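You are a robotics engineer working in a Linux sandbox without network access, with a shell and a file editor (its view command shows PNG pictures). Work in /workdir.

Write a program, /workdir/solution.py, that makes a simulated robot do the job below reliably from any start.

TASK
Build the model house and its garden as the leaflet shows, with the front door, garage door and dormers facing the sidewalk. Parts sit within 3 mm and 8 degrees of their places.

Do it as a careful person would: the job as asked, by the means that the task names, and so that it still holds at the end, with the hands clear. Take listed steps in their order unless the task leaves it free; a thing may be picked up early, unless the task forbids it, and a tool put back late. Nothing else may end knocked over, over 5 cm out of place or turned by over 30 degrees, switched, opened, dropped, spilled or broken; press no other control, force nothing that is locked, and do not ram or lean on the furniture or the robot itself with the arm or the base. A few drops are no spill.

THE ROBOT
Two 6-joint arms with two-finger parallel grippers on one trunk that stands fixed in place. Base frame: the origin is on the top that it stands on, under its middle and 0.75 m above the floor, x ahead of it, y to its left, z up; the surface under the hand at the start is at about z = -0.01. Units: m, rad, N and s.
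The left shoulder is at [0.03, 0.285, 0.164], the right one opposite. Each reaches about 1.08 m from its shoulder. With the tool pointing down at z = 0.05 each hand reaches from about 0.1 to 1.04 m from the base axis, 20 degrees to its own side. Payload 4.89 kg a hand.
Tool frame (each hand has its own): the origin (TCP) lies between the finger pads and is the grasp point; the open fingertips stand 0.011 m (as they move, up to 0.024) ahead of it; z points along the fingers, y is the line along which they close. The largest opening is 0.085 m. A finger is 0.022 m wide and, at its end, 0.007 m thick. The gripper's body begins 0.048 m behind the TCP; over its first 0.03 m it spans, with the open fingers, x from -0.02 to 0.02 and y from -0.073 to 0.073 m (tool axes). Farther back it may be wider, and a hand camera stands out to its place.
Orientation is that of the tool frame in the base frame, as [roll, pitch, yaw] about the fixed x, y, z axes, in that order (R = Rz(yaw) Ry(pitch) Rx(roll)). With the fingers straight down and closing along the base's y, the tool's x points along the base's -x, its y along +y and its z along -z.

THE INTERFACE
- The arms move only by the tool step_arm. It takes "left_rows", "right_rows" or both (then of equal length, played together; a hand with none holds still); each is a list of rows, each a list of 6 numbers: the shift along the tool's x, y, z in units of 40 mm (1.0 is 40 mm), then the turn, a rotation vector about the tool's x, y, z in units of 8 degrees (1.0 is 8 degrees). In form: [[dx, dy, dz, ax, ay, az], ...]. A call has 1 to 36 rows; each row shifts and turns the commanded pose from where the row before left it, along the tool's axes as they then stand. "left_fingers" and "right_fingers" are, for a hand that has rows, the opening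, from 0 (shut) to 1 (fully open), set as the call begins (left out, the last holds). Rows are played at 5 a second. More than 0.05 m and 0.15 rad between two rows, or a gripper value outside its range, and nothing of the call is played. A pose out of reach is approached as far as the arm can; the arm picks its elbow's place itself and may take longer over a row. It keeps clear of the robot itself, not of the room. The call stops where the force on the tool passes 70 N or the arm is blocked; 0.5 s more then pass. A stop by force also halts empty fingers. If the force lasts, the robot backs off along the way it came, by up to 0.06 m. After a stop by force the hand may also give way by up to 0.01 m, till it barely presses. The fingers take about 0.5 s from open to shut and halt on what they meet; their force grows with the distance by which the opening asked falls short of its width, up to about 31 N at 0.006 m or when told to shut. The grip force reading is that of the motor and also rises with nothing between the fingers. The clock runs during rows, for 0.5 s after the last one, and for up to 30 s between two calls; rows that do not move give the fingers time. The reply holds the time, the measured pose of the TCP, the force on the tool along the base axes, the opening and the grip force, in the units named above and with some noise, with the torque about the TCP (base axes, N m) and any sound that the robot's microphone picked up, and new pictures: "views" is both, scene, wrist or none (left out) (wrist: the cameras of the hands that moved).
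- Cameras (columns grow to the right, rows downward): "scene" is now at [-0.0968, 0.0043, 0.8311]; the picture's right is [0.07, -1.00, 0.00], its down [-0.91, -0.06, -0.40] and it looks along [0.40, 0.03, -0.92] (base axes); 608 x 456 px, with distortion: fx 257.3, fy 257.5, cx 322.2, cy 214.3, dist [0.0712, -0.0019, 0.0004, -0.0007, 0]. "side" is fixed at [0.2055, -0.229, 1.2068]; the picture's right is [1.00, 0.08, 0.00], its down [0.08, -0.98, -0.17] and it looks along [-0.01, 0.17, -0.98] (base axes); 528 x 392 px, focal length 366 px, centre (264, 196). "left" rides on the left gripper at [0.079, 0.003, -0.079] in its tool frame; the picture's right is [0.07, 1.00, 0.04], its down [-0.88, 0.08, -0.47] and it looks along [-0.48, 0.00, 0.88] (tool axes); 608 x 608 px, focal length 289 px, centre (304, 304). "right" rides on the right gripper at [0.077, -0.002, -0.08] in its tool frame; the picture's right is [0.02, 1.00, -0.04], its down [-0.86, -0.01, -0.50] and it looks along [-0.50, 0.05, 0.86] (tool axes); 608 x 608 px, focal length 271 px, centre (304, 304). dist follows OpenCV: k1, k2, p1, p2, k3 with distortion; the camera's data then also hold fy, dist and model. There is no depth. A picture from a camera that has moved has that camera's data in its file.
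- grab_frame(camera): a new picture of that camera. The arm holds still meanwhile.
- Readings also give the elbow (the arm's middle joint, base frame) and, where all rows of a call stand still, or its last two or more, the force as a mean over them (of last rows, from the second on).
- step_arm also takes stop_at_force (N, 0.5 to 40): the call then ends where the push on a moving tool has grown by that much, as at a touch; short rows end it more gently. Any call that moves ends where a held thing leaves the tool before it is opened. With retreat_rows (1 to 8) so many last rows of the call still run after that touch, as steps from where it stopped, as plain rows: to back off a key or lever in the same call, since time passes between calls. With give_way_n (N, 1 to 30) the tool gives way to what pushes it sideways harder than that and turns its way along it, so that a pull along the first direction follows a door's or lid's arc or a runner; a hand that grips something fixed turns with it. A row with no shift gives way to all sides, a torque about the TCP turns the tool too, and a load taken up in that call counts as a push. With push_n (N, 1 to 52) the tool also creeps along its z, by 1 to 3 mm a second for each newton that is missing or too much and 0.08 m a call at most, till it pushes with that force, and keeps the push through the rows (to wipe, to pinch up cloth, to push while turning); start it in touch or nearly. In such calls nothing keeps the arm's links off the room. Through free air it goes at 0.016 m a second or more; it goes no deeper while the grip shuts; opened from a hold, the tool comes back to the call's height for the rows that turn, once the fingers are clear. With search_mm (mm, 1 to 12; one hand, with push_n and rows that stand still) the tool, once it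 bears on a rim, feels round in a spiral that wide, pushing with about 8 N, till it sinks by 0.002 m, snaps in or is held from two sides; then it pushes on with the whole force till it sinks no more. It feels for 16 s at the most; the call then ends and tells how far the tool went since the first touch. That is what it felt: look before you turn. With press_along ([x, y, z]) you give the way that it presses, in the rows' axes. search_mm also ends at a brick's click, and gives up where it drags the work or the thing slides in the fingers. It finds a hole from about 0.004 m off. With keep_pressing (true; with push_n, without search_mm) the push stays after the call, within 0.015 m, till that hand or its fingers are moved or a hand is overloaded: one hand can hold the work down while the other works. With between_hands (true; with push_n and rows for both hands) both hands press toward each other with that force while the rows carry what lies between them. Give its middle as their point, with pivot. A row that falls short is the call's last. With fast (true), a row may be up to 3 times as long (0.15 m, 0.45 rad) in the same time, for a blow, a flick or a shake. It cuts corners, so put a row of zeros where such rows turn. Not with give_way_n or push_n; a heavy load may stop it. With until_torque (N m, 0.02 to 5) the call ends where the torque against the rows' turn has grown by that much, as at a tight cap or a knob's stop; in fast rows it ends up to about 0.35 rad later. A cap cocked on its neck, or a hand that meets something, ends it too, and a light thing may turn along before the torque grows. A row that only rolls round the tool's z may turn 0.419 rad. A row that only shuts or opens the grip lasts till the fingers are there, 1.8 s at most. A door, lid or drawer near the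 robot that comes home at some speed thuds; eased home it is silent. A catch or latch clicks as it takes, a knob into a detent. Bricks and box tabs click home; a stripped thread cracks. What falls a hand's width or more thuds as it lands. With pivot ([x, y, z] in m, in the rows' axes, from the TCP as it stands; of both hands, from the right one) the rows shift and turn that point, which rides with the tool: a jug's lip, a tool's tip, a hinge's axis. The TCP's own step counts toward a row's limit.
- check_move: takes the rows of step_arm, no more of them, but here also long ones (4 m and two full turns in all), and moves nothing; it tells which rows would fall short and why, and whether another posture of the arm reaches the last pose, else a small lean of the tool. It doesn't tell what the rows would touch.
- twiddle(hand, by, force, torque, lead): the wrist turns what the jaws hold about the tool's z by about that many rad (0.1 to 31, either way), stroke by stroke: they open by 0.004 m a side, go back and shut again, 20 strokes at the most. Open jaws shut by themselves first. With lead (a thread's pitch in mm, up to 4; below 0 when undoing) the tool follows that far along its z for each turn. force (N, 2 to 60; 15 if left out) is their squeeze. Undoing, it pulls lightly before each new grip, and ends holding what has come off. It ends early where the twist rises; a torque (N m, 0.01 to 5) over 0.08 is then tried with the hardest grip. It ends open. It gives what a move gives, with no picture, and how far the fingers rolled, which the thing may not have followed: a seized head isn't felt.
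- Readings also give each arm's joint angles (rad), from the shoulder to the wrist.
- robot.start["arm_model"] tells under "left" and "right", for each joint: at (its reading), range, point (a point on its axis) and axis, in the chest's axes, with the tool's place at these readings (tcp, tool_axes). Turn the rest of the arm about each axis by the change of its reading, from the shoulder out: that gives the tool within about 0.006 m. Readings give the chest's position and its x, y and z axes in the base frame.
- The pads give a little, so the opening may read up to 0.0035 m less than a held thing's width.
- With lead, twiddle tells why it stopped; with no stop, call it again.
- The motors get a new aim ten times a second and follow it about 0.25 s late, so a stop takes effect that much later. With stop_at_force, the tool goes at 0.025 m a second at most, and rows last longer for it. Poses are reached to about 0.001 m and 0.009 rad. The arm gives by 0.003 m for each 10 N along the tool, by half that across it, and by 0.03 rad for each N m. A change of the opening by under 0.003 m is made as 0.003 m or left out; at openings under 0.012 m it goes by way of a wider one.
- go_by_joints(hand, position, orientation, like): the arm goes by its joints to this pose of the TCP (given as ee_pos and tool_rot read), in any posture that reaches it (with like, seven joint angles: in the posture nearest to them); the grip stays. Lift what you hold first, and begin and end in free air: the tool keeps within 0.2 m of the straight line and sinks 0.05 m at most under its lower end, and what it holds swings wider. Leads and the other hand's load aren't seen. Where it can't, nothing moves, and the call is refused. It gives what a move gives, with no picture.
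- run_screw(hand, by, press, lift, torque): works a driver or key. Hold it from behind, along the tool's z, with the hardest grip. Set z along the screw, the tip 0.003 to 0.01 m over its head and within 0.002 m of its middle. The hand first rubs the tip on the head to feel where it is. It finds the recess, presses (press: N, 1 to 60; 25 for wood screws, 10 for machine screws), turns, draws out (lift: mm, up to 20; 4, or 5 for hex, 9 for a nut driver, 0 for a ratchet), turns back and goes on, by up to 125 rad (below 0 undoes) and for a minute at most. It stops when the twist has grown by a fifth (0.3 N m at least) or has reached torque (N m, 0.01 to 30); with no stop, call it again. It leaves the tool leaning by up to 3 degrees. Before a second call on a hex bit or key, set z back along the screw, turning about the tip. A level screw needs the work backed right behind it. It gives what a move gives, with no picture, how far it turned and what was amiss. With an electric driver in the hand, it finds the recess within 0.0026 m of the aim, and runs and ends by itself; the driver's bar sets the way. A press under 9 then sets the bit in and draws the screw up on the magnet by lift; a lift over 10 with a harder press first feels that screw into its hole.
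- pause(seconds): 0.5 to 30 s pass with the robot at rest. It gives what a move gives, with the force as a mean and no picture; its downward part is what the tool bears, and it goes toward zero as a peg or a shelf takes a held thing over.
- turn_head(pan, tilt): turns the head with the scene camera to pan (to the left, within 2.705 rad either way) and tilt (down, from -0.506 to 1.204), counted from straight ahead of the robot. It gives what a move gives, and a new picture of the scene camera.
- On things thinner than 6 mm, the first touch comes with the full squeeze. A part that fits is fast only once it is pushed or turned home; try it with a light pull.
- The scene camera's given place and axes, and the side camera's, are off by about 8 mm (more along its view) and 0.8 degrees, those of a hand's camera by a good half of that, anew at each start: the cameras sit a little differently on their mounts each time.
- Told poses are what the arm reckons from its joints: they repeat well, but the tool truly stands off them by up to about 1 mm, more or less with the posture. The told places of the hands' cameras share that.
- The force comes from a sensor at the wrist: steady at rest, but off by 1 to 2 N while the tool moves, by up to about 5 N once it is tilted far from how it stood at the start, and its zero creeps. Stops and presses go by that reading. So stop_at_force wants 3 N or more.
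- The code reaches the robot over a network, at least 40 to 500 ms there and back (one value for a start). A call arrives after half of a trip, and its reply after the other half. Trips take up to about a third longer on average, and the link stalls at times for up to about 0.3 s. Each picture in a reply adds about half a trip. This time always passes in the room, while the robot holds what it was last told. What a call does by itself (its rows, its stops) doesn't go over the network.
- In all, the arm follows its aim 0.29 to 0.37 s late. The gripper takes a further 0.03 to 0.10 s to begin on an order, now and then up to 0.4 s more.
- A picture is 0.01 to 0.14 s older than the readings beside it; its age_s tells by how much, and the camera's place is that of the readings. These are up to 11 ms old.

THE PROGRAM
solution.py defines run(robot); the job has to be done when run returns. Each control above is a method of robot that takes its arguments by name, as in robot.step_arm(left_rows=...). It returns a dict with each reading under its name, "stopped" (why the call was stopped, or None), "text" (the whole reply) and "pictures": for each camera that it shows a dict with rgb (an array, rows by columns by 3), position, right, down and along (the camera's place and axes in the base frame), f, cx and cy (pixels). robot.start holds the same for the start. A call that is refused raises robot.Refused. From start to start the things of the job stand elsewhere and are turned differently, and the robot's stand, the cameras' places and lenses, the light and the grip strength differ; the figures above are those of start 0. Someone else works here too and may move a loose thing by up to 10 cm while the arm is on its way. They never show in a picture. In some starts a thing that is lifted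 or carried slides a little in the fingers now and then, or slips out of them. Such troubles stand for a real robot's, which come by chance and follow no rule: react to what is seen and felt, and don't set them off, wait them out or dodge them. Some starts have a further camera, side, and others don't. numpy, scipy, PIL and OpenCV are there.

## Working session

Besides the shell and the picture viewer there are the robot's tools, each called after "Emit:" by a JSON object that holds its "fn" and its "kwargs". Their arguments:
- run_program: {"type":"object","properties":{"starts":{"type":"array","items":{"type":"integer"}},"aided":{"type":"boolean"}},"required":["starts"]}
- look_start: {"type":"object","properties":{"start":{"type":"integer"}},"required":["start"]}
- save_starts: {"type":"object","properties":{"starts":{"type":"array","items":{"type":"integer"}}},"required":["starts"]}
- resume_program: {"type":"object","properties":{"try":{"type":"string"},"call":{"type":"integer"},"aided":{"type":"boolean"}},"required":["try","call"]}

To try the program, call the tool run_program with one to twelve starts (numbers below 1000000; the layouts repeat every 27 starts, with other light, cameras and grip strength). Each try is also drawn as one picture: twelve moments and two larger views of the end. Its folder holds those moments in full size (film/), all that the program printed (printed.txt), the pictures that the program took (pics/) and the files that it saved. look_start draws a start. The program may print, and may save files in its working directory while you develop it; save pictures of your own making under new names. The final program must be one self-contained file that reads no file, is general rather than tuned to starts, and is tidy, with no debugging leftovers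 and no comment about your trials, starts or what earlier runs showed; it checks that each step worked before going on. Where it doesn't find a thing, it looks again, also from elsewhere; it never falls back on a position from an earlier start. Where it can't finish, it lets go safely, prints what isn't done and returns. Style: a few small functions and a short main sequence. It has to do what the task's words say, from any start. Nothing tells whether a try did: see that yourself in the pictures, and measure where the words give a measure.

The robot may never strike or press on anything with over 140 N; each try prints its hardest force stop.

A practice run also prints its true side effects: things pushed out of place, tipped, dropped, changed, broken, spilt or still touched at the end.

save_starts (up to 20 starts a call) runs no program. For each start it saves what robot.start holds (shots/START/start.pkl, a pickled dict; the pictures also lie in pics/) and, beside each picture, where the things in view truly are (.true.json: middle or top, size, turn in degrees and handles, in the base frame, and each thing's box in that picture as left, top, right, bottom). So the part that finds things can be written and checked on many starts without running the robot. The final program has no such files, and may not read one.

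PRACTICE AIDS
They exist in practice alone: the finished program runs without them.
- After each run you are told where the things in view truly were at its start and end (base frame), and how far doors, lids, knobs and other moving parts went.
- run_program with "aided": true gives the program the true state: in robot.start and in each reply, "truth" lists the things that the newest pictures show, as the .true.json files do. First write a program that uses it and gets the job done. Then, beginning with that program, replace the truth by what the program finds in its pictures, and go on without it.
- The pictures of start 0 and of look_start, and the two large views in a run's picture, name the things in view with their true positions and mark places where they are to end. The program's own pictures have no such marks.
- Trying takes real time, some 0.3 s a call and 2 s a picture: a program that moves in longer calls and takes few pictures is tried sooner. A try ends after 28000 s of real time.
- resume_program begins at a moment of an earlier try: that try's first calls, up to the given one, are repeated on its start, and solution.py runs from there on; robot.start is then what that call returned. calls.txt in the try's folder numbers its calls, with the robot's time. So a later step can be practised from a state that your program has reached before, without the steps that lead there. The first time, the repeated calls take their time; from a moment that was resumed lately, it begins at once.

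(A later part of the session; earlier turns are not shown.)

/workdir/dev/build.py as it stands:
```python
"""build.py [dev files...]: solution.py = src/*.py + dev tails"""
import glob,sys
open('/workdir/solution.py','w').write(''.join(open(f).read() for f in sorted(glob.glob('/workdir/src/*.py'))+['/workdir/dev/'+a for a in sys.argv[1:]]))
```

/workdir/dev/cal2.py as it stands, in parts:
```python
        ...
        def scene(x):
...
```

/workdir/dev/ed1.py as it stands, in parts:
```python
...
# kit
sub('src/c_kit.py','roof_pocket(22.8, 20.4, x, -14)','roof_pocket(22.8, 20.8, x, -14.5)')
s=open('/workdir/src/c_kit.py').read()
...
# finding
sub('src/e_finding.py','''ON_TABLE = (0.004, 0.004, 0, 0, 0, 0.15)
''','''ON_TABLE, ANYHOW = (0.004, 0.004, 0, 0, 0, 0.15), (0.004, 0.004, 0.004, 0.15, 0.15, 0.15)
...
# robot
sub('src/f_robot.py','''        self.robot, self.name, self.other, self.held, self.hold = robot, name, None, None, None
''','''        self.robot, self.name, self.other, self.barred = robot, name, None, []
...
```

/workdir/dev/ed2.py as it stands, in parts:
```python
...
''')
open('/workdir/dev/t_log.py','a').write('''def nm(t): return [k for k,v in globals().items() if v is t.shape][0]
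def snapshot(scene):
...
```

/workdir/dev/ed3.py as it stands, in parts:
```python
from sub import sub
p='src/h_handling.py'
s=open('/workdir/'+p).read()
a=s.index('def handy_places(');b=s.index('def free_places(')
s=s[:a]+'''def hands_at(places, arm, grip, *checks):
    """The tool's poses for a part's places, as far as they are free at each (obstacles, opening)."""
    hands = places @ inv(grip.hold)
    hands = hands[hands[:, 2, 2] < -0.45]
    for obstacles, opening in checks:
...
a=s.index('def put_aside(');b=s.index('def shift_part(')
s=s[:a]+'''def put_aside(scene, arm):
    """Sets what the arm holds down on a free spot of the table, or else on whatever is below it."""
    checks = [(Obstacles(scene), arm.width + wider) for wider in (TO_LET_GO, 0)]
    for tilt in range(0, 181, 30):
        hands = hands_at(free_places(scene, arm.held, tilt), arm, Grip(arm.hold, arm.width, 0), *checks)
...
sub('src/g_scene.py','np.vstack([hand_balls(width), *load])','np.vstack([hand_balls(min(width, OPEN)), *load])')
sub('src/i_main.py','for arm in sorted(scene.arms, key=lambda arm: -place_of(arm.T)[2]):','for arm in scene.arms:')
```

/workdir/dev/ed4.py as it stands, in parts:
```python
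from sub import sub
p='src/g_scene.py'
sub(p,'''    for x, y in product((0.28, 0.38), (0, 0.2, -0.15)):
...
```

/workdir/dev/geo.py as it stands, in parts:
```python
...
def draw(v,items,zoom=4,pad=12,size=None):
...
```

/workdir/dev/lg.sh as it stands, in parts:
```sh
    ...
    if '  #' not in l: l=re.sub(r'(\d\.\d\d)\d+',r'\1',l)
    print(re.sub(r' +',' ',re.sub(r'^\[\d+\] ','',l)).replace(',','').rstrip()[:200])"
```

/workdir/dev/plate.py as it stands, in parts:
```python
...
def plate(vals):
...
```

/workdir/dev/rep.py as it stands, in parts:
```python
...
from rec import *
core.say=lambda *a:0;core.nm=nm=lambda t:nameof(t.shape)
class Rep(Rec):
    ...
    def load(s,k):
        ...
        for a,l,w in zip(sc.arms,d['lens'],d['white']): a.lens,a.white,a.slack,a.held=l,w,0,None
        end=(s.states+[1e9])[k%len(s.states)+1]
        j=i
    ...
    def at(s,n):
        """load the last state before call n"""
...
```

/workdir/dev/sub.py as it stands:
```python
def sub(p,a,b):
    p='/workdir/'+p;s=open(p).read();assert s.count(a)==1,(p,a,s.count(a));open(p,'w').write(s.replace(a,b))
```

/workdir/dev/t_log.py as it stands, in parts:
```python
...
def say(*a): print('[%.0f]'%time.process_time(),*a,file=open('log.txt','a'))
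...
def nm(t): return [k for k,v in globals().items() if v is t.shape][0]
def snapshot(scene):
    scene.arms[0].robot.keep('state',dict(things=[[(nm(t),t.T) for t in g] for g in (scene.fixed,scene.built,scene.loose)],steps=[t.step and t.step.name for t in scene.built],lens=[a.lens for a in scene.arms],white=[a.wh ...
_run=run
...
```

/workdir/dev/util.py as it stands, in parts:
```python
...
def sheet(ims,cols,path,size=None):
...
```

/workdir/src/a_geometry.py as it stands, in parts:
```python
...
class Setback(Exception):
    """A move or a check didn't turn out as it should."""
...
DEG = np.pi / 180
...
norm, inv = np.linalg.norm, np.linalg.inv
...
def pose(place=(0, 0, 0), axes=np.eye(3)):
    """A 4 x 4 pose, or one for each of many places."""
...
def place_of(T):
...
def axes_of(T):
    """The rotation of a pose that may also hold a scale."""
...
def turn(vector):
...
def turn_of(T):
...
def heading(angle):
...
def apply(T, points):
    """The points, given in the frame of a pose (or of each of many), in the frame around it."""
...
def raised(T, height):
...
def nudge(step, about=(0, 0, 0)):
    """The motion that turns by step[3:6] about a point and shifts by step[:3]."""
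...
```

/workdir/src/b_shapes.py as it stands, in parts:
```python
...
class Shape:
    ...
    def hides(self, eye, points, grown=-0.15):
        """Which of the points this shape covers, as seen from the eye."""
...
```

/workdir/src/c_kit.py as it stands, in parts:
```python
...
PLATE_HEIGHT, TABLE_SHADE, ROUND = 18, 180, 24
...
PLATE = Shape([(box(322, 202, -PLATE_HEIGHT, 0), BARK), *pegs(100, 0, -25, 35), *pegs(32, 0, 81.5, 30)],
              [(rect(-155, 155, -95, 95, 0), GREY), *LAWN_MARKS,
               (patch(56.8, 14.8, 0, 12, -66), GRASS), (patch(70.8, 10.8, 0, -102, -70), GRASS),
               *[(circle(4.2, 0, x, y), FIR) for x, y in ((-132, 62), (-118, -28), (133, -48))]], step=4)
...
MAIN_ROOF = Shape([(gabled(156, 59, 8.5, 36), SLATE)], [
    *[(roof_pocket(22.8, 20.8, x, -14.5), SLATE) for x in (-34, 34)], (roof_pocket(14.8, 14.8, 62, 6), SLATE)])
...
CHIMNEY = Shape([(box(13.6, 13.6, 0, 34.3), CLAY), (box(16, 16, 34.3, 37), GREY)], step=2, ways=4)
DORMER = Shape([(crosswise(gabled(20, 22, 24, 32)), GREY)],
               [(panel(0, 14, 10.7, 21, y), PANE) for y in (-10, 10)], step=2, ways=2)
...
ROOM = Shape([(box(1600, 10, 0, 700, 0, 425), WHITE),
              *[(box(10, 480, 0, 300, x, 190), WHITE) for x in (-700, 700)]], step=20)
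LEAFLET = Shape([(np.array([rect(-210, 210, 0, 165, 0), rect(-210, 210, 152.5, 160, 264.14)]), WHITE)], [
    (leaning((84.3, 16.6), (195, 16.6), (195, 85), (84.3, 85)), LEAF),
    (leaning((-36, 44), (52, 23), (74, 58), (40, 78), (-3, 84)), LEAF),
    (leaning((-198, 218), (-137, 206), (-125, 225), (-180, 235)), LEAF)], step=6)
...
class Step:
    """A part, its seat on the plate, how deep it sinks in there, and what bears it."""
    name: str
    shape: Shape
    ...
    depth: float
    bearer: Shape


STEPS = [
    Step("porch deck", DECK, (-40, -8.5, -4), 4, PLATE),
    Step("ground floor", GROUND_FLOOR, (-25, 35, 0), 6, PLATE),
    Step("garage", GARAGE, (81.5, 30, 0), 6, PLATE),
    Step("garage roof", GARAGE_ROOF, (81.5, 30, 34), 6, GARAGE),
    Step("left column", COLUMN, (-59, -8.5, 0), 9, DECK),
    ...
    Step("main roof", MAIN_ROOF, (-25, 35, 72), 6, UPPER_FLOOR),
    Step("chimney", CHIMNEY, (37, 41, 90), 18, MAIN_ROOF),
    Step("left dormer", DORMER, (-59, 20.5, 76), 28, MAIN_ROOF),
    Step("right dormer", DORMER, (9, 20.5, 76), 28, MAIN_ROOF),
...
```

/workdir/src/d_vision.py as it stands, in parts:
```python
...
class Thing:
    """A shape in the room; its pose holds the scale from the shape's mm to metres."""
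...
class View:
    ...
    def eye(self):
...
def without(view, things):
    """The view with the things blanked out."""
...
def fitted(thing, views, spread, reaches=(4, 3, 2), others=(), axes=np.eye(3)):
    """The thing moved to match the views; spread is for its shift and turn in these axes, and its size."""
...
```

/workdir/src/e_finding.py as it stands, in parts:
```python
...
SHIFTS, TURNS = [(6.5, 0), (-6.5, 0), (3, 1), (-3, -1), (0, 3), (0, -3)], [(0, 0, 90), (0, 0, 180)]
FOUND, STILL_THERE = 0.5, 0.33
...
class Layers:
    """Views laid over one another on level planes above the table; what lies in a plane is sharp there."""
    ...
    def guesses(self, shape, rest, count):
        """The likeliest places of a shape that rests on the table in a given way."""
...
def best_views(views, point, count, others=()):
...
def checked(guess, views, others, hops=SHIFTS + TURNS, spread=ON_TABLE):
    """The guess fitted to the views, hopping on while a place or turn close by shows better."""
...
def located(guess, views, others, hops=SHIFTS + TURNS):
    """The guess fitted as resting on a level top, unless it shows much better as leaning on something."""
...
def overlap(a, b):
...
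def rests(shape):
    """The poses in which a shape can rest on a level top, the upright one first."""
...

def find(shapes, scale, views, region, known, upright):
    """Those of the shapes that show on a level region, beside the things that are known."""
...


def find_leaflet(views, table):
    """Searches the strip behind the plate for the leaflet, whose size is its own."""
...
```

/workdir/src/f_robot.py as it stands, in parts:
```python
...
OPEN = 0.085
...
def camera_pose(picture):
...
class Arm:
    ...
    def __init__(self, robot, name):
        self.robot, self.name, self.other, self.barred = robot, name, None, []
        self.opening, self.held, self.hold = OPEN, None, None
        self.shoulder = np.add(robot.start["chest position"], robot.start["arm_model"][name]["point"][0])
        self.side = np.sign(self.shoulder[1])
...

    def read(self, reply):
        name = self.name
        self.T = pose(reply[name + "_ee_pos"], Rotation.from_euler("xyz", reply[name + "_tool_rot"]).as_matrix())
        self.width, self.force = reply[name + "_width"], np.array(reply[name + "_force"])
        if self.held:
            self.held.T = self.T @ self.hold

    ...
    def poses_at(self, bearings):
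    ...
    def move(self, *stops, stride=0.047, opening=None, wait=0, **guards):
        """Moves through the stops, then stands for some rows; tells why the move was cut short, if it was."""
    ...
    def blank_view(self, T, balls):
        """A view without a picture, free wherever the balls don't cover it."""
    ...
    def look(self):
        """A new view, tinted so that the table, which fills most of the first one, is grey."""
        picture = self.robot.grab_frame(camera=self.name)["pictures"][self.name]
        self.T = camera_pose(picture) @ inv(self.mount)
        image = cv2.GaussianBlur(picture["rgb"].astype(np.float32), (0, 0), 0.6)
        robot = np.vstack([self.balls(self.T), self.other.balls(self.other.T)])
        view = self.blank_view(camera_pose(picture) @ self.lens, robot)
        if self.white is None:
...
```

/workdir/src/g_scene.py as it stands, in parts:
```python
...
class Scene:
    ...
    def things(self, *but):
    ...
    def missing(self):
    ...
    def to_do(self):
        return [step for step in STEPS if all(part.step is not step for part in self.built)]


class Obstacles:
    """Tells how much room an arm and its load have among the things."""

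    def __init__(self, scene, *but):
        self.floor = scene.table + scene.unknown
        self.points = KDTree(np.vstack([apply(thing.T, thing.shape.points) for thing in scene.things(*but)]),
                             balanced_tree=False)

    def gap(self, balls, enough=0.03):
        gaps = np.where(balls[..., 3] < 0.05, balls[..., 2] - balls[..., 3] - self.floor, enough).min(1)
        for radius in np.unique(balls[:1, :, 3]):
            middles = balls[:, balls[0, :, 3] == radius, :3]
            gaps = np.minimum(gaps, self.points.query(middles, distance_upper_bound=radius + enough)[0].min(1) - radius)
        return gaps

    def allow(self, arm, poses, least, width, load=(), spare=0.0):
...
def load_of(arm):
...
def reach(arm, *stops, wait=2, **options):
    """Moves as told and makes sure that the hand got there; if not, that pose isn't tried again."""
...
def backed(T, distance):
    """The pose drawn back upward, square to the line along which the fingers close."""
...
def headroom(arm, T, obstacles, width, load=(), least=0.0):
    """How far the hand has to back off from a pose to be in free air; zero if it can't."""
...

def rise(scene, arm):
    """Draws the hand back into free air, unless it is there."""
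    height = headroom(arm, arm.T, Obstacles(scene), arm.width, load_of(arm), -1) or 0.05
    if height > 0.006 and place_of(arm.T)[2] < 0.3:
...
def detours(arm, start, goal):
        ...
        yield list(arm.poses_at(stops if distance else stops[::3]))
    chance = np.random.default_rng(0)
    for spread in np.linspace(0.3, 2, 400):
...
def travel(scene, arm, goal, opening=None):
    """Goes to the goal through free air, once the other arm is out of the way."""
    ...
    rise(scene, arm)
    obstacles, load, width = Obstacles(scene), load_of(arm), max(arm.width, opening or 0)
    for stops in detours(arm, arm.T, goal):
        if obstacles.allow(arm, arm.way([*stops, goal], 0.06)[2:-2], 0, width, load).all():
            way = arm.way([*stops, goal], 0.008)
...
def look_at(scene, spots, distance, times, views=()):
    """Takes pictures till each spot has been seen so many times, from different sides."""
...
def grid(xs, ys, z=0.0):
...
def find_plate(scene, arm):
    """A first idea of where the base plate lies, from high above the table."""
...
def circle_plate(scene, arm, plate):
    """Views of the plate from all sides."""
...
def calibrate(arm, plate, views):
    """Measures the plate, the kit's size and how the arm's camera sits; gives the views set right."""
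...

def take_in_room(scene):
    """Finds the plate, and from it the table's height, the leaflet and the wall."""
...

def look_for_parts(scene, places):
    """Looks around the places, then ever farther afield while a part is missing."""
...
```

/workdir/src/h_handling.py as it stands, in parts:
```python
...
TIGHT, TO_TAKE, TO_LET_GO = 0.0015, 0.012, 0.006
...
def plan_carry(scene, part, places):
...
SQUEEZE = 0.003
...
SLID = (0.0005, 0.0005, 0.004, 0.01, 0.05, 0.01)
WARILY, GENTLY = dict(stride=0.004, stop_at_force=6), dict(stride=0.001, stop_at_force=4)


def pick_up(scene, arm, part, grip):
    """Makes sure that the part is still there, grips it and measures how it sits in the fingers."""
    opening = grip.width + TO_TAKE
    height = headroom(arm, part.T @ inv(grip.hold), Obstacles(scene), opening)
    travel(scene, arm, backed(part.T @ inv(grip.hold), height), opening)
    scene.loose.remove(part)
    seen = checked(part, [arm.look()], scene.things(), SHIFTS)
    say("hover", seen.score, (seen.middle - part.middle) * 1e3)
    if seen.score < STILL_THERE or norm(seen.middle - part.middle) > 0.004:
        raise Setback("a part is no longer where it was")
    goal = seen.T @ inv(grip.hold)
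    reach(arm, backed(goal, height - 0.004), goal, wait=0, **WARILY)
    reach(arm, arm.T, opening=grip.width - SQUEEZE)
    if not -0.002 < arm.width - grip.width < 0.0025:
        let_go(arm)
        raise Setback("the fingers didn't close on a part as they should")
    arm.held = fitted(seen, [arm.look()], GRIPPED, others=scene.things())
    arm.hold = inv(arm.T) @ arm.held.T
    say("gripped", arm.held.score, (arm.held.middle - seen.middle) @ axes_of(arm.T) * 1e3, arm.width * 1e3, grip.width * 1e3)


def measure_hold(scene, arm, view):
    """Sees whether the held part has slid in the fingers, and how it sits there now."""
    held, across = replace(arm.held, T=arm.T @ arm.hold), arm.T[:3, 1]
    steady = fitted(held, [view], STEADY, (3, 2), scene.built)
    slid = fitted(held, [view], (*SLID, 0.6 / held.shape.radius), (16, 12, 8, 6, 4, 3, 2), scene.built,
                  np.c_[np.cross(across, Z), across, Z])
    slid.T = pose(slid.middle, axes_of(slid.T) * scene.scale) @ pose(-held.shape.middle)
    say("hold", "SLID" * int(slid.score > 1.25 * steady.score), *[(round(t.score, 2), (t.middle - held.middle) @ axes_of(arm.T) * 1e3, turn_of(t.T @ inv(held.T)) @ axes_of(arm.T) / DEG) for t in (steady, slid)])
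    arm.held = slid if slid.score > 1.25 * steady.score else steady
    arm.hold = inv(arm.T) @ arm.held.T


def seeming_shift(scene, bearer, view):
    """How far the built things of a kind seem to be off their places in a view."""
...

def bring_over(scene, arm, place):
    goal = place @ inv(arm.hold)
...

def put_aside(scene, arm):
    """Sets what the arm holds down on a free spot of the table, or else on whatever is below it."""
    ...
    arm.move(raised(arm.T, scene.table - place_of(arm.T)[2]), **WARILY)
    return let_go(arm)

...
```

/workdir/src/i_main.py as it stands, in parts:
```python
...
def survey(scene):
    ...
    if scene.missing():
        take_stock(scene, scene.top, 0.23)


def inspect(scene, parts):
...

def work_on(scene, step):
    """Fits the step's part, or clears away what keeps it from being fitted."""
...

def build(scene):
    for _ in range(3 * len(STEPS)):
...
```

```bash
cd /workdir/dev; cat >> sub.py <<'EOF'
def cut(p,a,b,new):
    p='/workdir/'+p;s=open(p).read();assert s.count(a)==1,(p,a,s.count(a));i=s.index(a);j=s.index(b,i) if b else len(s);open(p,'w').write(s[:i]+new+s[j:])
EOF
cat > ed5.py <<'EOF'
from sub import sub,cut
p='src/c_kit.py'
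sub(p,'''    """A part, its seat on the plate, how deep it sinks in there, and what bears it."""''','''    """A part, its seat on the plate, how deep it sinks in, what bears it, and how it leans on its way in."""''')
sub(p,'''    bearer: Shape
''','''    bearer: Shape
    lean: float = 0.0
''')
s=open('/workdir/'+p).read()
s=s.replace('28, MAIN_ROOF)','28, MAIN_ROOF, 1.5 * DEG)').replace('18, MAIN_ROOF)','18, MAIN_ROOF, -DEG)')
open('/workdir/'+p,'w').write(s)

p='src/f_robot.py'
sub(p,'''        self.opening, self.held, self.hold = OPEN, None, None
''','''        self.frame, self.opening, self.held, self.hold = np.eye(4), OPEN, None, None
''')
sub(p,'''        self.T = pose(reply[name + "_ee_pos"], Rotation.from_euler("xyz", reply[name + "_tool_rot"]).as_matrix())
        self.width, self.force = reply[name + "_width"], np.array(reply[name + "_force"])
''','''        axes = Rotation.from_euler("xyz", reply[name + "_tool_rot"]).as_matrix()
        self.T, self.width = self.frame @ pose(reply[name + "_ee_pos"], axes), reply[name + "_width"]
''')
sub(p,'self.T = camera_pose(picture) @ inv(self.mount)','self.T = self.frame @ camera_pose(picture) @ inv(self.mount)')
sub(p,'self.blank_view(camera_pose(picture) @ self.lens, robot)','self.blank_view(self.T @ self.mount @ self.lens, robot)')

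p='src/e_finding.py'
cut(p,'def find(shapes','def find_leaflet','''def on_level(shapes, scale, views, region, known, upright):
    """Fitted guesses at the shapes on a level region, beside the things that are known."""
    in_the_way = [thing for thing in known if thing.top[2] > region[0, 2] + 0.008]
    layers = Layers([without(view, in_the_way) for view in views], region)
    return [(checked if upright else located)(guess, views, known)
            for shape in dict.fromkeys(shapes) for rest in rests(shape)[:1 if upright else None]
            for guess in layers.guesses(shape, pose(axes=np.eye(3) * scale) @ rest, 6)]


def near_seat(step, seat, views, known):
    """Fitted guesses at a part that sits in its seat, or askew on the rim."""
    leans = [0 * X, *(0.25 * heading(np.arange(4) * 90 * DEG))]
    poses = [np.eye(4), *(pose(share * step.depth * Z, turn(lean)) for share in (0.3, 0.65, 1) for lean in leans)]
    return [located(Thing(step.shape, seat @ T), views, known, []) for T in poses]


def sits(thing, seat):
    """Whether a part is down in a seat, and the right way round."""
    off = apply(thing.T @ thing.shape.turns, thing.shape.corners) - apply(seat, thing.shape.corners)
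    return thing.score > STILL_THERE and (abs(off) < (0.0038, 0.0038, 0.0022)).all((1, 2)).any()


''')

p='src/g_scene.py'
sub(p,'''        return [step for step in STEPS if all(part.step is not step for part in self.built)]
''','''        return [step for step in STEPS if all(part.step is not step for part in self.built)]

    def seat(self, step):
        return self.built[0].T @ pose(step.seat)

    def add(self, guesses):
        """Takes the best of the guesses for the parts that are missing."""
        for thing in sorted(guesses, key=lambda thing: -thing.score):
            if thing.score > FOUND and thing.shape in self.missing():
                steps = [step for step in self.to_do() if step.shape is thing.shape and sits(thing, self.seat(step))]
                if steps:
                    self.built.append(Thing(thing.shape, self.seat(steps[0]), thing.score, steps[0]))
                    say("seated", steps[0].name, thing.score)
                elif not any(overlap(thing, other) for other in self.things()
                             if not (other.step and other.shape is MAIN_ROOF and thing.shape in (DORMER, CHIMNEY))):
                    self.loose.append(thing)
                    say("found", nm(thing), thing.score, thing.middle * 1e3, axes_of(thing.T)[2])
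''')
cut(p,'def rise(','    chance = np','''def rise(scene, arm, width):
    """Draws the hand back till it is in free air with such an opening, unless it is there."""
    height = headroom(arm, arm.T, Obstacles(scene), width, load_of(arm), -1) or 0.04
    if height > 0.006 and place_of(arm.T)[2] < 0.3:
        arm.move(backed(arm.T, height), stride=0.012)


def detours(arm, start, goal):
    """Lists of stops between two poses: none, then ever higher ones, then ones chosen by chance."""
    ends = arm.bearings(np.array([start, goal]))
    yield []
    for height, distance in product(np.arange(ends[:, 2].min(), 0.25, 0.02), (None, 0.4)):
        stops = np.linspace(*ends, 4)
        stops[:, 2] = np.maximum(stops[:, 2], height)
        stops[1:3, 1] = distance
        yield list(arm.poses_at(stops if distance else stops[::3]))
''')
sub(p,'''    rise(scene, arm)
    obstacles, load, width = Obstacles(scene), load_of(arm), max(arm.width, opening or 0)
''','''    obstacles, load, width = Obstacles(scene), load_of(arm), max(arm.width, opening or 0)
    rise(scene, arm, width)
''')
cut(p,'def take_in_room(','def look_for_parts(','''def furnish(scene, plate):
    """Takes the kit's size, the table's height and the rough places of leaflet and wall from the plate."""
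    table = pose(apply(plate.T, -PLATE_HEIGHT * Z), axes_of(plate.T) / 1000)
    scene.built, scene.scale, scene.table, scene.unknown = [plate], norm(plate.T[:3, 0]), table[2, 3], 0.1
    scene.fixed[3:] = Thing(ROOM, table), Thing(LEAFLET, table @ pose(175 * Y, np.eye(3) * 1.25))
    scene.top = apply(table, grid(range(-560, 561, 40), range(-320, 401, 40), 22))


def take_in_room(scene):
    """Measures the plate with each hand's camera, and makes the two arms agree on its place."""
    left, right = scene.arms
    scene.fixed[3:], scene.built, scene.unknown = [], [], 0.29
    for arm in scene.arms:
        bearings = arm.bearings(arm.T)
        bearings[1:3] = 0.44, 0.19
        reach(arm, raised(arm.T, 0.03), *arm.poses_at(bearings[None]), wait=0)
    furnish(scene, plate := find_plate(scene, left))
    views, place = calibrate(left, plate, circle_plate(scene, left, plate)), plate.middle
    furnish(scene, plate)
    scene.views = calibrate(right, plate, circle_plate(scene, right, plate))
    furnish(scene, plate)
    scene.views += [replace(view, T=pose(plate.middle - place) @ view.T) for view in views]
    left.frame = pose(plate.middle - place) @ left.frame
    say("arms differ", (plate.middle - place) * 1e3)
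    scene.fixed[4] = find_leaflet(scene.views, scene.fixed[3].T)


def check_again(scene, views):
    """Strikes off what the views don't show in its place; a built part vouches for those under it."""
    for thing in scene.loose + sorted(scene.built[1:], key=lambda part: -part.step.seat[2]):
        others = scene.things(thing)
        close = [view for view in best_views(views, thing.top, 7, others) if norm(view.eye - thing.top) < 0.38]
        bears = thing.step and any(part.step.bearer is thing.shape for part in scene.built[1:])
        if not thing.score or (len(close) > 2 and not bears and not sits(tell(thing, located(thing, close, others, [])), thing.T)):
            (scene.built if thing.step else scene.loose).remove(thing)
            say("STRUCK", nm(thing))


def take_stock(scene, spots, distance, views=()):
    """Looks over a stretch of the table and brings the lists of things up to date; gives the views."""
    views = look_at(scene, spots, distance, 3, views)
    check_again(scene, views)
    for height, upright in ((0, True), (0, False), (PLATE_HEIGHT, False)):
        if scene.missing():
            region = spots * (X + Y) + (scene.table + height * scene.scale) * Z
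            scene.add(on_level(scene.missing(), scene.scale, views, region, scene.things(), upright))
    for step in scene.to_do():
        if step.shape in scene.missing():
            scene.add(near_seat(step, scene.seat(step), views, scene.things()))
    return views


''')

p='src/h_handling.py'
cut(p,'def pick_up(','def seeming_shift(','''def pick_up(scene, arm, part, grip):
    """Makes sure that the part is still there, grips it and measures how it sits in the fingers."""
    opening, others = grip.width + TO_TAKE, scene.things(part)
    height = headroom(arm, part.T @ inv(grip.hold), Obstacles(scene), opening)
    travel(scene, arm, backed(part.T @ inv(grip.hold), height), opening)
    seen, part.score = checked(part, [arm.look()], others, SHIFTS), 0
    say("hover", seen.score, (seen.middle - part.middle) * 1e3)
    if seen.score < STILL_THERE or norm(seen.middle - part.middle) > 0.004:
        raise Setback("a part is no longer where it was")
    goal = seen.T @ inv(grip.hold)
    reach(arm, backed(goal, height - 0.004), goal, wait=0, **WARILY)
    reach(arm, arm.T, opening=grip.width - SQUEEZE)
    if not -0.002 < arm.width - grip.width < 0.0025:
        reach(arm, arm.T, opening=opening)
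        raise Setback("the fingers didn't close on a part as they should")
    arm.held = fitted(seen, [arm.look()], GRIPPED, others=others)
    arm.hold = inv(arm.T) @ arm.held.T
    scene.loose.remove(part)
    say("gripped", arm.held.score, (arm.held.middle - seen.middle) @ axes_of(arm.T) * 1e3, arm.width * 1e3, grip.width * 1e3)


def measure_hold(scene, arm, view):
    """Sees whether the held part has slid in the fingers, and how it sits there now."""
    held, across = replace(arm.held, T=arm.T @ arm.hold), arm.T[:3, 1]
    steady = fitted(held, [view], STEADY, (3, 2), scene.built)
    slid = fitted(held, [view], (*SLID, 0.6 / held.shape.radius), (16, 12, 8, 6, 4, 3, 2), scene.built,
                  np.c_[np.cross(across, Z), across, Z])
    slid.T = pose(slid.middle, axes_of(slid.T) * scene.scale) @ pose(-held.shape.middle)
    say("hold", "SLID" * int(slid.score > 1.1 * steady.score), *[(round(t.score, 2), (t.middle - held.middle) @ axes_of(arm.T) * 1e3, turn_of(t.T @ inv(held.T)) @ axes_of(arm.T) / DEG) for t in (steady, slid)])
    arm.held = slid if slid.score > 1.1 * steady.score else steady
    arm.hold = inv(arm.T) @ arm.held.T


''')
cut(p,'def bring_over(','def put_aside(','''def bring_over(scene, arm, place, height):
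    """Brings the held part to a height over its place, coming down a little away from the house."""
    top = headroom(arm, place @ inv(arm.hold), Obstacles(scene), arm.width, load_of(arm), -1) or 0.05
    travel(scene, arm, raised(place, top) @ inv(arm.hold))
    measure_hold(scene, arm, arm.look())
    goal = raised(place, height) @ inv(arm.hold)
    outward = place_of(place - scene.seat(STEPS[1])) * (X + Y)
    away = pose(0.003 * outward / (norm(outward) + 0.001))
    reach(arm, away @ arm.T, away @ raised(goal, 0.004), raised(goal, 0.003), goal, **WARILY)


def put_in(scene, arm, step, seat):
    """Lowers the held part into its seat; where it meets a rim, tries again close by, in a spiral."""
    seat = nudge(np.r_[0 * X, step.lean * axes_of(scene.seat(step))[:, 0]], place_of(seat)) @ seat
    rim = deepest = step.depth * scene.scale
    bring_over(scene, arm, seat, rim + 0.005)
    centre, aside, misses = 0 * Z, 0 * Z, 0
    while misses < (22 if deepest == rim else 10):
        view = arm.look()
        measure_hold(scene, arm, view)
        shift = seeming_shift(scene, step.bearer, without(view, [arm.held]))
        goal = shift @ seat @ inv(arm.hold)
        left = place_of(arm.T - goal)[2]
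        say("TOUCH", step.name, misses, "left", round(left / scene.scale, 2), "off", place_of(arm.T - goal) @ axes_of(scene.built[0].T) * 1e3, "seat", place_of(shift @ seat - seat) @ axes_of(scene.built[0].T) * 1e3, "x", arm.T[:3, 0] @ axes_of(scene.built[0].T), "aside", aside @ axes_of(scene.built[0].T) * 1e3, arm.name)
        if left < 0.0016:
            return
        if left < min(0.6 * rim, deepest - 0.004):
            deepest, centre, misses = left, aside, 1
        aside = centre + 0.00045 * np.sqrt(misses) * heading(2.4 * misses)
        aim, lift = pose(aside) @ goal, 0.004 * (misses > 0)
        if not arm.move(raised(arm.T, lift), raised(aim, left + lift), raised(aim, min(left, rim) + 0.002), **WARILY):
            arm.move(raised(aim, -0.003), **GENTLY)
        misses += 1
    raise Setback(f"the {step.name} doesn't go in")


def let_go(scene, arm):
    """Opens the fingers; the part counts as loose and in doubt till it has been looked at."""
    scene.loose.append(replace(arm.held, score=0))
    arm.held = None
    reach(arm, arm.T, opening=arm.width + TO_LET_GO)
    rise(scene, arm, arm.width)


def set_down(scene, arm, place):
    bring_over(scene, arm, place, 0.006)
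    arm.move(raised(arm.T, -0.014), **GENTLY)
    let_go(scene, arm)


''')
sub(p,'return let_go(arm)','return let_go(scene, arm)')
sub(p,'dict(stride=0.001, stop_at_force=4)','dict(stride=0.001, stop_at_force=5)')

p='src/i_main.py'
sub(p,'''        take_stock(scene, scene.top, 0.23)
''','''        take_stock(scene, scene.top, 0.23)
    scene.unknown = 0
''')
cut(p,'def work_on(','def build(','''def fit_part(scene, step, part):
    """Takes the part to the step's seat and looks whether it stayed there; tells whether a grip served."""
    plan = plan_carry(scene, part, scene.seat(step) @ step.shape.turns)
    if plan:
        arm, grip, part.T, seat = plan
        pick_up(scene, arm, part, grip)
        put_in(scene, arm, step, seat)
        let_go(scene, arm)
        scene.built.append(part := replace(scene.loose.pop(), T=seat, score=1, step=step))
        if not sits(tell(part, checked(part, [arm.look()], scene.things(part), [], GRIPPED), "released"), seat):
            inspect(scene, [part])
    return bool(plan)


def work_on(scene, step):
    """Fits the step's part, or clears away what keeps it from being fitted."""
    nearest = sorted(scene.loose, key=lambda thing: norm(thing.middle - place_of(scene.seat(step))))
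    parts = [thing for thing in nearest if thing.shape is step.shape]
    strays = [thing for thing in nearest if PLATE.hides(1000 * Z, apply(inv(scene.built[0].T), [thing.middle]) * (X + Y) - Z)]
    say("=====", step.name)
    snapshot(scene)
    if not parts:
        raise Setback(f"the {step.name} wasn't found")
    if strays and strays != parts[:1]:
        make_room(scene, strays)
    elif not any(fit_part(scene, step, part) for part in parts):
        make_room(scene, parts)


''')
sub('dev/t_log.py','def snapshot(scene):','''def tell(thing,seen,tag='again'):
    say(tag, nm(thing), thing.step is not None, seen.score, (seen.middle - thing.middle)@axes_of(thing.T) * 1e3, turn_of(seen.T @ inv(thing.T)) / DEG);return seen
def snapshot(scene):''')
sub('dev/t_log.py','lens=[a.lens for a in scene.arms]','frame=scene.arms[0].frame,lens=[a.lens for a in scene.arms]')
sub('dev/rep.py',"        end=(s.states","        sc.arms[0].frame=d.get('frame',np.eye(4))\n        for t in sc.things(): t.score=1\n        end=(s.states")
sub('dev/rep.py',"core.say=lambda *a:0;","core.say=lambda *a:0;core.tell=lambda a,b,c=0:b;")
EOF
python3 ed5.py; cat > q.py <<'EOF'
from rep import *
r=Rep('011_start16');r.at(379);sc=r.scene;core.say=print
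V=r.views(381,393);core.look_at=lambda *a:V
t0=time.time();apart=norm(sc.top-sc.built[0].middle,axis=1)
take_stock(sc,sc.top[apart<.2],.24);print(time.time()-t0)
t=sc.loose[-1]
sheet([draw(v,[(t.shape,t.T)],size=250,pad=10) for v in V],4,'../view/a.png')
st=sc.to_do()[0];t0=time.time();p=plan_carry(sc,t,sc.seat(st)@st.shape.turns);print(p and (p[0].name,p[1].cost),time.time()-t0)
EOF
python3 q.py
```

```text
STRUCK DORMER
found DORMER 0.8374023812251056 [356.014 -65.322 119.448] [-0.008 -0.156  0.988]
12.383606910705566
('right', np.float64(1.4952589999503076)) 1.3336811065673828
```

View /workdir/view/a.png

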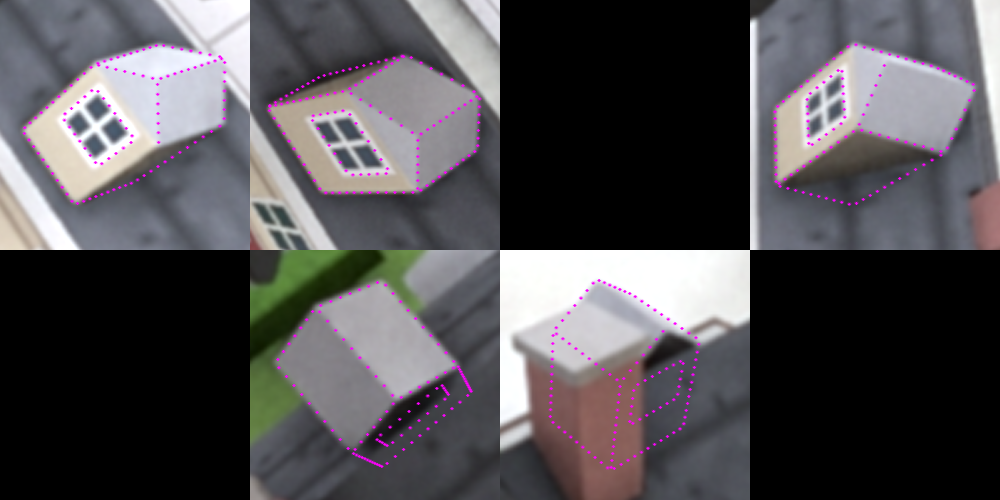

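```bash
cd /workdir/dev; cat > ed6.py <<'EOF'
from sub import sub,cut
p='src/g_scene.py'
sub(p,'''    def add(self, guesses):
        """Takes the best of the guesses for the parts that are missing."""''','''    def add(self, guesses, bearer=None):
        """Takes the best of the guesses for the missing parts; they may reach into a bearer's pockets."""''')
sub(p,'''for other in self.things()
                             if not (other.step and other.shape is MAIN_ROOF and thing.shape in (DORMER, CHIMNEY))):''','''for other in self.things() if other.shape is not bearer):''')
sub(p,'views, scene.things()))','views, scene.things()), step.bearer)')
sub('src/i_main.py','''    for step in scene.to_do():
        print(f"Not done: the {step.name} isn't in its place.")
''','''    if scene.to_do():
        print("Not in place:", ", ".join(step.name for step in scene.to_do()))
''')
EOF
python3 ed6.py; python3 build.py t_log.py; cat > sm.py <<'EOF'
"""sm.py run-number: one-paragraph summary per start"""
import sys,glob,re
for f in sorted(glob.glob(f'/workdir/runs/{sys.argv[1]}*/log.txt')):
    out=[];n=''
    for l in open(f):
        l=re.sub(r'^\[\d+\] ','',l).replace('np.float64','').replace('array','');w=l.split()
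        if not w: continue
        if w[0][0]=='#':
            n=w[0]
            if 'heard' in l: out.append(n+':'+l.split("'heard': ")[1][:14].strip())
        elif w[0]=='=====': out.append('|'+''.join(x[:3] for x in w[1:]))
        elif w[0]=='TOUCH':
            k=w.index('left',2)
            if w[k-1]!='0': out.append('%.1f'%float(w[k+1]))
        elif w[:2]==['hold','SLID']:
            v=[float(x) for x in re.findall(r'-?\d+\.\d*',l)]
            if abs(v[10])>1 or abs(v[12])>2: out.append('s(%.0f,%.0fd)'%(v[10],v[12]))
        elif w[0] in('SETBACK','STRUCK','SHIFT','seated','Traceback','FAULT'): out.append('<%s %s>'%(n,l.strip()[:44]))
        elif w[0]=='hover' and float(w[1])<.45: out.append('hov%.2f'%float(w[1]))
        elif w[0] in('released','again') and float(w[3])<.42: out.append('%s:%s%.2f'%(w[0][:3],w[1][:5],float(w[3])))
        elif w[0]=='found' and (any('|' in o for o in out) or float(w[2])<.58): out.append('<found %s %.2f up%s>'%(w[1],float(w[2]),re.findall(r'-?\d+\.\d*',l)[-1][:5]))
        elif w[0]=='plate' and float(w[3] if w[1]!='guess' else w[2])<(.7 if w[1]!='guess' else .45): out.append(l.strip()[:20])
    print(f.split('/')[3],' '.join(out),'\n')
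EOF
cd ..; python3 -c "import solution"
```

```text
(no output)
```

Emit:
{"fn": "run_program", "kwargs": {"starts": [8,2,3,4,6,7]}}

```text
start 8: the program ran to its end; ended at 1086 s after 418 calls; force stops 0; side effects: none; picture: runs/012_start8/film.png
truly, at the start (base frame, m): brick ground floor middle [0.209, 0.359, 0.02], turned -100.0 degrees; upper floor middle [0.642, 0.317, 0.016], turned -129.0 degrees; main roof middle [0.324, 0.347, 0.015], turned 97.0 degrees; dormer middle [0.314, -0.173, 0.013], turned -9.0 degrees; dormer middle [0.5, 0.053, 0.013], turned 101.0 degrees; chimney middle [0.264, -0.168, 0.015], turned 122.0 degrees; brick garage middle [0.501, 0.294, 0.017], turned -171.0 degrees; garage roof middle [0.399, 0.466, 0.01], turned 80.0 degrees; porch deck middle [0.275, -0.45, 0.003], turned 60.0 degrees; porch roof middle [0.18, -0.179, 0.007], turned -52.0 degrees; porch column middle [0.356, -0.227, 0.017], turned -167.0 degrees; porch column middle [0.492, -0.102, 0.017], turned 67.0 degrees; round model tree middle [0.34, -0.379, 0.029], turned 22.0 degrees; round model tree middle [0.521, -0.326, 0.029], turned -124.0 degrees; model cypress middle [0.573, -0.352, 0.04], turned -14.0 degrees; model hedge middle [0.454, -0.477, 0.007], turned -80.0 degrees
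truly, at the end (base frame, m): brick ground floor middle [0.383, 0.065, 0.038], turned -99.0 degrees; upper floor middle [0.383, 0.065, 0.075], turned 81.0 degrees; main roof middle [0.383, 0.066, 0.107], turned -99.0 degrees; dormer middle [0.362, 0.034, 0.109], turned -99.0 degrees; dormer middle [0.374, 0.102, 0.109], turned -100.0 degrees; chimney middle [0.379, 0.002, 0.125], turned 171.0 degrees; brick garage middle [0.36, -0.041, 0.035], turned -99.0 degrees; garage roof middle [0.36, -0.04, 0.063], turned 81.0 degrees; porch deck middle [0.342, 0.088, 0.017], turned 80.0 degrees; porch roof middle [0.342, 0.088, 0.061], turned -100.0 degrees; porch column middle [0.339, 0.069, 0.035], turned 171.0 degrees; porch column middle [0.345, 0.107, 0.035], turned 80.0 degrees; round model tree middle [0.273, -0.08, 0.035], turned 74.0 degrees; round model tree middle [0.335, 0.17, 0.035], turned -27.0 degrees; model cypress middle [0.428, 0.169, 0.046], turned 88.0 degrees; model hedge middle [0.275, 0.045, 0.02], turned 81.0 degrees

start 2: the program ran to its end; ended at 8080 s after 3318 calls; force stops 0; side effects: none; picture: runs/012_start2/film.png
truly, at the start (base frame, m): brick ground floor middle [0.291, 0.33, 0.016], turned -77.0 degrees; upper floor middle [0.123, 0.19, 0.012], turned 154.0 degrees; main roof middle [0.546, 0.45, 0.011], turned -175.0 degrees; dormer middle [0.325, -0.282, 0.009], turned 67.0 degrees; dormer middle [0.334, -0.173, 0.009], turned 58.0 degrees; chimney middle [0.401, -0.38, 0.012], turned -144.0 degrees; brick garage middle [0.411, 0.419, 0.013], turned -95.0 degrees; garage roof middle [0.325, -0.367, 0.007], turned 29.0 degrees; porch deck middle [0.654, -0.219, 0.0], turned 28.0 degrees; porch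 roof middle [0.455, 0.35, 0.004], turned 179.0 degrees; porch column middle [0.311, -0.205, 0.013], turned -39.0 degrees; porch column middle [0.579, -0.26, 0.013], turned 23.0 degrees; round model tree middle [0.422, -0.321, 0.024], turned -173.0 degrees; round model tree middle [0.641, -0.284, 0.024], turned 45.0 degrees; model cypress middle [0.47, 0.004, 0.034], turned -72.0 degrees; model hedge middle [0.154, -0.316, 0.004], turned 141.0 degrees
truly, at the end (base frame, m): brick ground floor middle [0.291, 0.33, 0.016], turned -77.0 degrees; upper floor middle [-0.015, 0.193, 0.012], turned 90.0 degrees; main roof middle [0.546, 0.45, 0.011], turned -175.0 degrees; dormer middle [0.325, -0.282, 0.009], turned 67.0 degrees; dormer middle [0.171, -0.031, 0.009], turned 135.0 degrees; chimney middle [0.401, -0.38, 0.012], turned -144.0 degrees; brick garage middle [0.411, 0.419, 0.013], turned -95.0 degrees; garage roof middle [0.325, -0.367, 0.007], turned 29.0 degrees; porch deck middle [0.654, -0.219, 0.0], turned 28.0 degrees; porch roof middle [0.455, 0.35, 0.004], turned 179.0 degrees; porch column middle [0.188, -0.189, 0.0], turned -180.0 degrees; porch column middle [0.579, -0.26, 0.013], turned 23.0 degrees; round model tree middle [0.422, -0.321, 0.024], turned -173.0 degrees; round model tree middle [0.641, -0.284, 0.024], turned 45.0 degrees; model cypress middle [0.11, 0.164, 0.034], turned 50.0 degrees; model hedge middle [0.154, -0.316, 0.004], turned 141.0 degrees
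Setback: a part is no longer where it was
Setback: no free way was found
Setback: stopped in row 8 (left hand): the force on the tool changed by as much as was asked; the commanded pose now lies on the row's line, as far along as the tool got
Not in place: porch deck, ground floor, garage, garage roof, left column, right column, porch roof, upper floor, main roof, chimney, left dormer, right dormer, hedge, fence, cypress, left round tree, right round tree

start 3: the program ran to its end; ended at 1494 s after 538 calls; force stops 0; side effects: none; picture: runs/012_start3/film.png
truly, at the start (base frame, m): brick ground floor middle [0.258, 0.233, 0.014], turned -82.0 degrees; upper floor middle [0.409, 0.194, 0.01], turned 50.0 degrees; main roof middle [0.646, 0.217, 0.009], turned -57.0 degrees; dormer middle [0.183, -0.251, 0.007], turned -84.0 degrees; dormer middle [0.286, -0.346, 0.007], turned -105.0 degrees; chimney middle [0.492, -0.175, 0.009], turned -160.0 degrees; brick garage middle [0.533, 0.33, 0.011], turned -111.0 degrees; garage roof middle [0.439, 0.407, 0.004], turned 69.0 degrees; porch deck middle [0.094, -0.106, -0.002], turned -125.0 degrees; porch roof middle [0.414, -0.549, 0.001], turned -36.0 degrees; porch column middle [0.355, -0.34, 0.011], turned 24.0 degrees; porch column middle [0.321, -0.435, 0.011], turned 99.0 degrees; round model tree middle [0.156, -0.326, 0.022], turned -57.0 degrees; round model tree middle [0.092, -0.294, 0.022], turned -172.0 degrees; model cypress middle [0.165, -0.192, 0.033], turned 164.0 degrees; model hedge middle [0.594, -0.451, 0.002], turned 120.0 degrees
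truly, at the end (base frame, m): brick ground floor middle [0.369, -0.029, 0.031], turned -99.0 degrees; upper floor middle [0.369, -0.029, 0.066], turned -99.0 degrees; main roof middle [0.369, -0.029, 0.096], turned -99.0 degrees; dormer middle [0.36, 0.006, 0.097], turned 81.0 degrees; dormer middle [0.349, -0.06, 0.097], turned 81.0 degrees; chimney middle [0.365, -0.089, 0.113], turned 171.0 degrees; brick garage middle [0.349, -0.129, 0.028], turned -99.0 degrees; garage roof middle [0.349, -0.129, 0.054], turned 81.0 degrees; porch deck middle [0.33, -0.008, 0.011], turned -99.0 degrees; porch roof middle [0.331, -0.008, 0.052], turned 81.0 degrees; porch column middle [0.333, 0.01, 0.028], turned -9.0 degrees; porch column middle [0.327, -0.026, 0.028], turned 81.0 degrees; round model tree middle [0.323, 0.069, 0.028], turned 7.0 degrees; round model tree middle [0.092, -0.294, 0.022], turned -172.0 degrees; model cypress middle [0.411, 0.069, 0.039], turned 142.0 degrees; model hedge middle [0.268, -0.049, 0.014], turned -99.0 degrees
Setback: a part slipped out of the fingers
Setback: a part is no longer where it was
Setback: a part is no longer where it was
Setback: a part is no longer where it was
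Setback: a part is no longer where it was
Setback: a part is no longer where it was
Setback: a part is no longer where it was
Not in place: right round tree

start 4: the program ran to its end; ended at 3595 s after 1282 calls; force stops 0; side effects: none; picture: runs/012_start4/film.png
truly, at the start (base frame, m): brick ground floor middle [0.266, 0.403, 0.022], turned 84.0 degrees; upper floor middle [0.527, 0.362, 0.019], turned 165.0 degrees; main roof middle [0.087, 0.274, 0.018], turned 14.0 degrees; dormer middle [0.223, -0.264, 0.016], turned 130.0 degrees; dormer middle [0.301, -0.186, 0.016], turned 19.0 degrees; chimney middle [0.319, -0.257, 0.018], turned -76.0 degrees; brick garage middle [0.318, -0.32, 0.02], turned -162.0 degrees; garage roof middle [0.056, -0.202, 0.013], turned 103.0 degrees; porch deck middle [0.118, -0.128, 0.006], turned -149.0 degrees; porch roof middle [0.16, -0.282, 0.01], turned -25.0 degrees; porch column middle [0.173, -0.055, 0.02], turned 67.0 degrees; porch column middle [0.593, -0.298, 0.02], turned -33.0 degrees; round model tree middle [0.385, 0.425, 0.031], turned -140.0 degrees; round model tree middle [0.461, -0.249, 0.031], turned -137.0 degrees; model cypress middle [0.467, -0.33, 0.042], turned -141.0 degrees; model hedge middle [0.581, 0.533, 0.01], turned 121.0 degrees
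truly, at the end (base frame, m): brick ground floor middle [0.346, 0.097, 0.04], turned -96.0 degrees; upper floor middle [0.346, 0.097, 0.075], turned 84.0 degrees; main roof middle [0.087, 0.274, 0.018], turned 14.0 degrees; dormer middle [0.223, -0.264, 0.016], turned 130.0 degrees; dormer middle [0.301, -0.186, 0.016], turned 19.0 degrees; chimney middle [0.319, -0.257, 0.018], turned -76.0 degrees; brick garage middle [0.331, -0.006, 0.037], turned -96.0 degrees; garage roof middle [0.331, -0.006, 0.064], turned -96.0 degrees; porch deck middle [0.305, 0.116, 0.02], turned -96.0 degrees; porch roof middle [0.305, 0.115, 0.062], turned -96.0 degrees; porch column middle [0.307, 0.135, 0.037], turned 84.0 degrees; porch column middle [0.303, 0.098, 0.037], turned -5.0 degrees; round model tree middle [0.546, 0.468, 0.014], turned 113.0 degrees; round model tree middle [0.461, -0.249, 0.031], turned -137.0 degrees; model cypress middle [0.467, -0.33, 0.042], turned -141.0 degrees; model hedge middle [0.581, 0.533, 0.01], turned 121.0 degrees
Not in place: main roof, chimney, left dormer, right dormer, hedge, fence, cypress, left round tree, right round tree

start 6: the program ran to its end; ended at 1447 s after 548 calls; force stops 0; side effects: none; picture: runs/012_start6/film.png
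truly, at the start (base frame, m): brick ground floor middle [0.237, 0.396, 0.013], turned 107.0 degrees; upper floor middle [0.287, 0.23, 0.009], turned 174.0 degrees; main roof middle [0.484, 0.318, 0.008], turned 166.0 degrees; dormer middle [0.312, -0.266, 0.006], turned -76.0 degrees; dormer middle [0.362, -0.289, 0.006], turned -162.0 degrees; chimney middle [0.511, -0.363, 0.008], turned -72.0 degrees; brick garage middle [0.28, -0.332, 0.01], turned 144.0 degrees; garage roof middle [0.15, -0.158, 0.003], turned -76.0 degrees; porch deck middle [0.494, -0.079, -0.003], turned -118.0 degrees; porch roof middle [0.445, 0.502, 0.001], turned -103.0 degrees; porch column middle [0.071, -0.2, 0.01], turned 101.0 degrees; porch column middle [0.356, -0.209, 0.01], turned -126.0 degrees; round model tree middle [0.296, -0.219, 0.021], turned -117.0 degrees; round model tree middle [0.324, 0.499, 0.021], turned -50.0 degrees; model cypress middle [0.397, -0.494, 0.031], turned 160.0 degrees; model hedge middle [0.368, -0.413, 0.001], turned -169.0 degrees
truly, at the end (base frame, m): brick ground floor middle [0.359, 0.037, 0.029], turned -94.0 degrees; upper floor middle [0.358, 0.037, 0.063], turned 85.0 degrees; main roof middle [0.358, 0.037, 0.092], turned -95.0 degrees; dormer middle [0.347, 0.069, 0.093], turned -95.0 degrees; dormer middle [0.342, 0.007, 0.093], turned -94.0 degrees; chimney middle [0.359, -0.021, 0.109], turned -94.0 degrees; brick garage middle [0.346, -0.061, 0.027], turned -95.0 degrees; garage roof middle [0.346, -0.061, 0.052], turned -95.0 degrees; porch deck middle [0.319, 0.055, 0.01], turned -94.0 degrees; porch roof middle [0.32, 0.054, 0.05], turned 86.0 degrees; porch column middle [0.318, 0.037, 0.027], turned 176.0 degrees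; porch column middle [0.321, 0.072, 0.027], turned -95.0 degrees; round model tree middle [0.307, 0.128, 0.027], turned -118.0 degrees; round model tree middle [0.271, -0.103, 0.027], turned -138.0 degrees; model cypress middle [0.391, 0.135, 0.037], turned -73.0 degrees; model hedge middle [0.262, 0.01, 0.013], turned -94.0 degrees
Setback: a part is no longer where it was
Setback: a part is no longer where it was
Setback: the left column doesn't go in

start 7: the program ran to its end; ended at 5341 s after 1988 calls; force stops 0; side effects: none; picture: runs/012_start7/film.png
truly, at the start (base frame, m): brick ground floor middle [0.434, 0.174, 0.016], turned 180.0 degrees; upper floor middle [0.597, 0.244, 0.012], turned 6.0 degrees; main roof middle [0.275, 0.237, 0.011], turned -102.0 degrees; dormer middle [0.287, -0.3, 0.009], turned -107.0 degrees; dormer middle [0.375, -0.31, 0.009], turned -69.0 degrees; chimney middle [0.448, -0.182, 0.012], turned 106.0 degrees; brick garage middle [0.479, 0.355, 0.013], turned 12.0 degrees; garage roof middle [0.335, 0.42, 0.007], turned 97.0 degrees; porch deck middle [0.565, -0.434, 0.0], turned -146.0 degrees; porch roof middle [0.08, -0.239, 0.004], turned 92.0 degrees; porch column middle [0.235, -0.566, 0.013], turned -39.0 degrees; porch column middle [0.162, -0.145, 0.013], turned 87.0 degrees; round model tree middle [0.218, -0.292, 0.025], turned -60.0 degrees; round model tree middle [0.21, -0.485, 0.025], turned 45.0 degrees; model cypress middle [0.15, -0.229, 0.036], turned -27.0 degrees; model hedge middle [0.135, -0.314, 0.004], turned -66.0 degrees
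truly, at the end (base frame, m): brick ground floor middle [0.434, 0.174, 0.016], turned 180.0 degrees; upper floor middle [0.597, 0.244, 0.012], turned 6.0 degrees; main roof middle [0.275, 0.237, 0.011], turned -102.0 degrees; dormer middle [0.225, -0.345, 0.009], turned -109.0 degrees; dormer middle [0.375, -0.31, 0.009], turned -69.0 degrees; chimney middle [0.48, -0.2, 0.012], turned 135.0 degrees; brick garage middle [0.479, 0.355, 0.013], turned 12.0 degrees; garage roof middle [0.335, 0.42, 0.007], turned 97.0 degrees; porch deck middle [0.565, -0.434, 0.0], turned -146.0 degrees; porch roof middle [0.08, -0.239, 0.004], turned 92.0 degrees; porch column middle [0.235, -0.566, 0.013], turned -39.0 degrees; porch column middle [0.495, -0.121, 0.013], turned 135.0 degrees; round model tree middle [0.064, 0.03, 0.008], turned -108.0 degrees; round model tree middle [0.21, -0.485, 0.025], turned 45.0 degrees; model cypress middle [0.098, 0.152, 0.036], turned -172.0 degrees; model hedge middle [0.135, -0.314, 0.004], turned -66.0 degrees
Setback: a part is no longer where it was
Not in place: porch deck, ground floor, garage, garage roof, left column, right column, porch roof, upper floor, main roof, chimney, left dormer, right dormer, hedge, fence, cypress, left round tree, right round tree
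```

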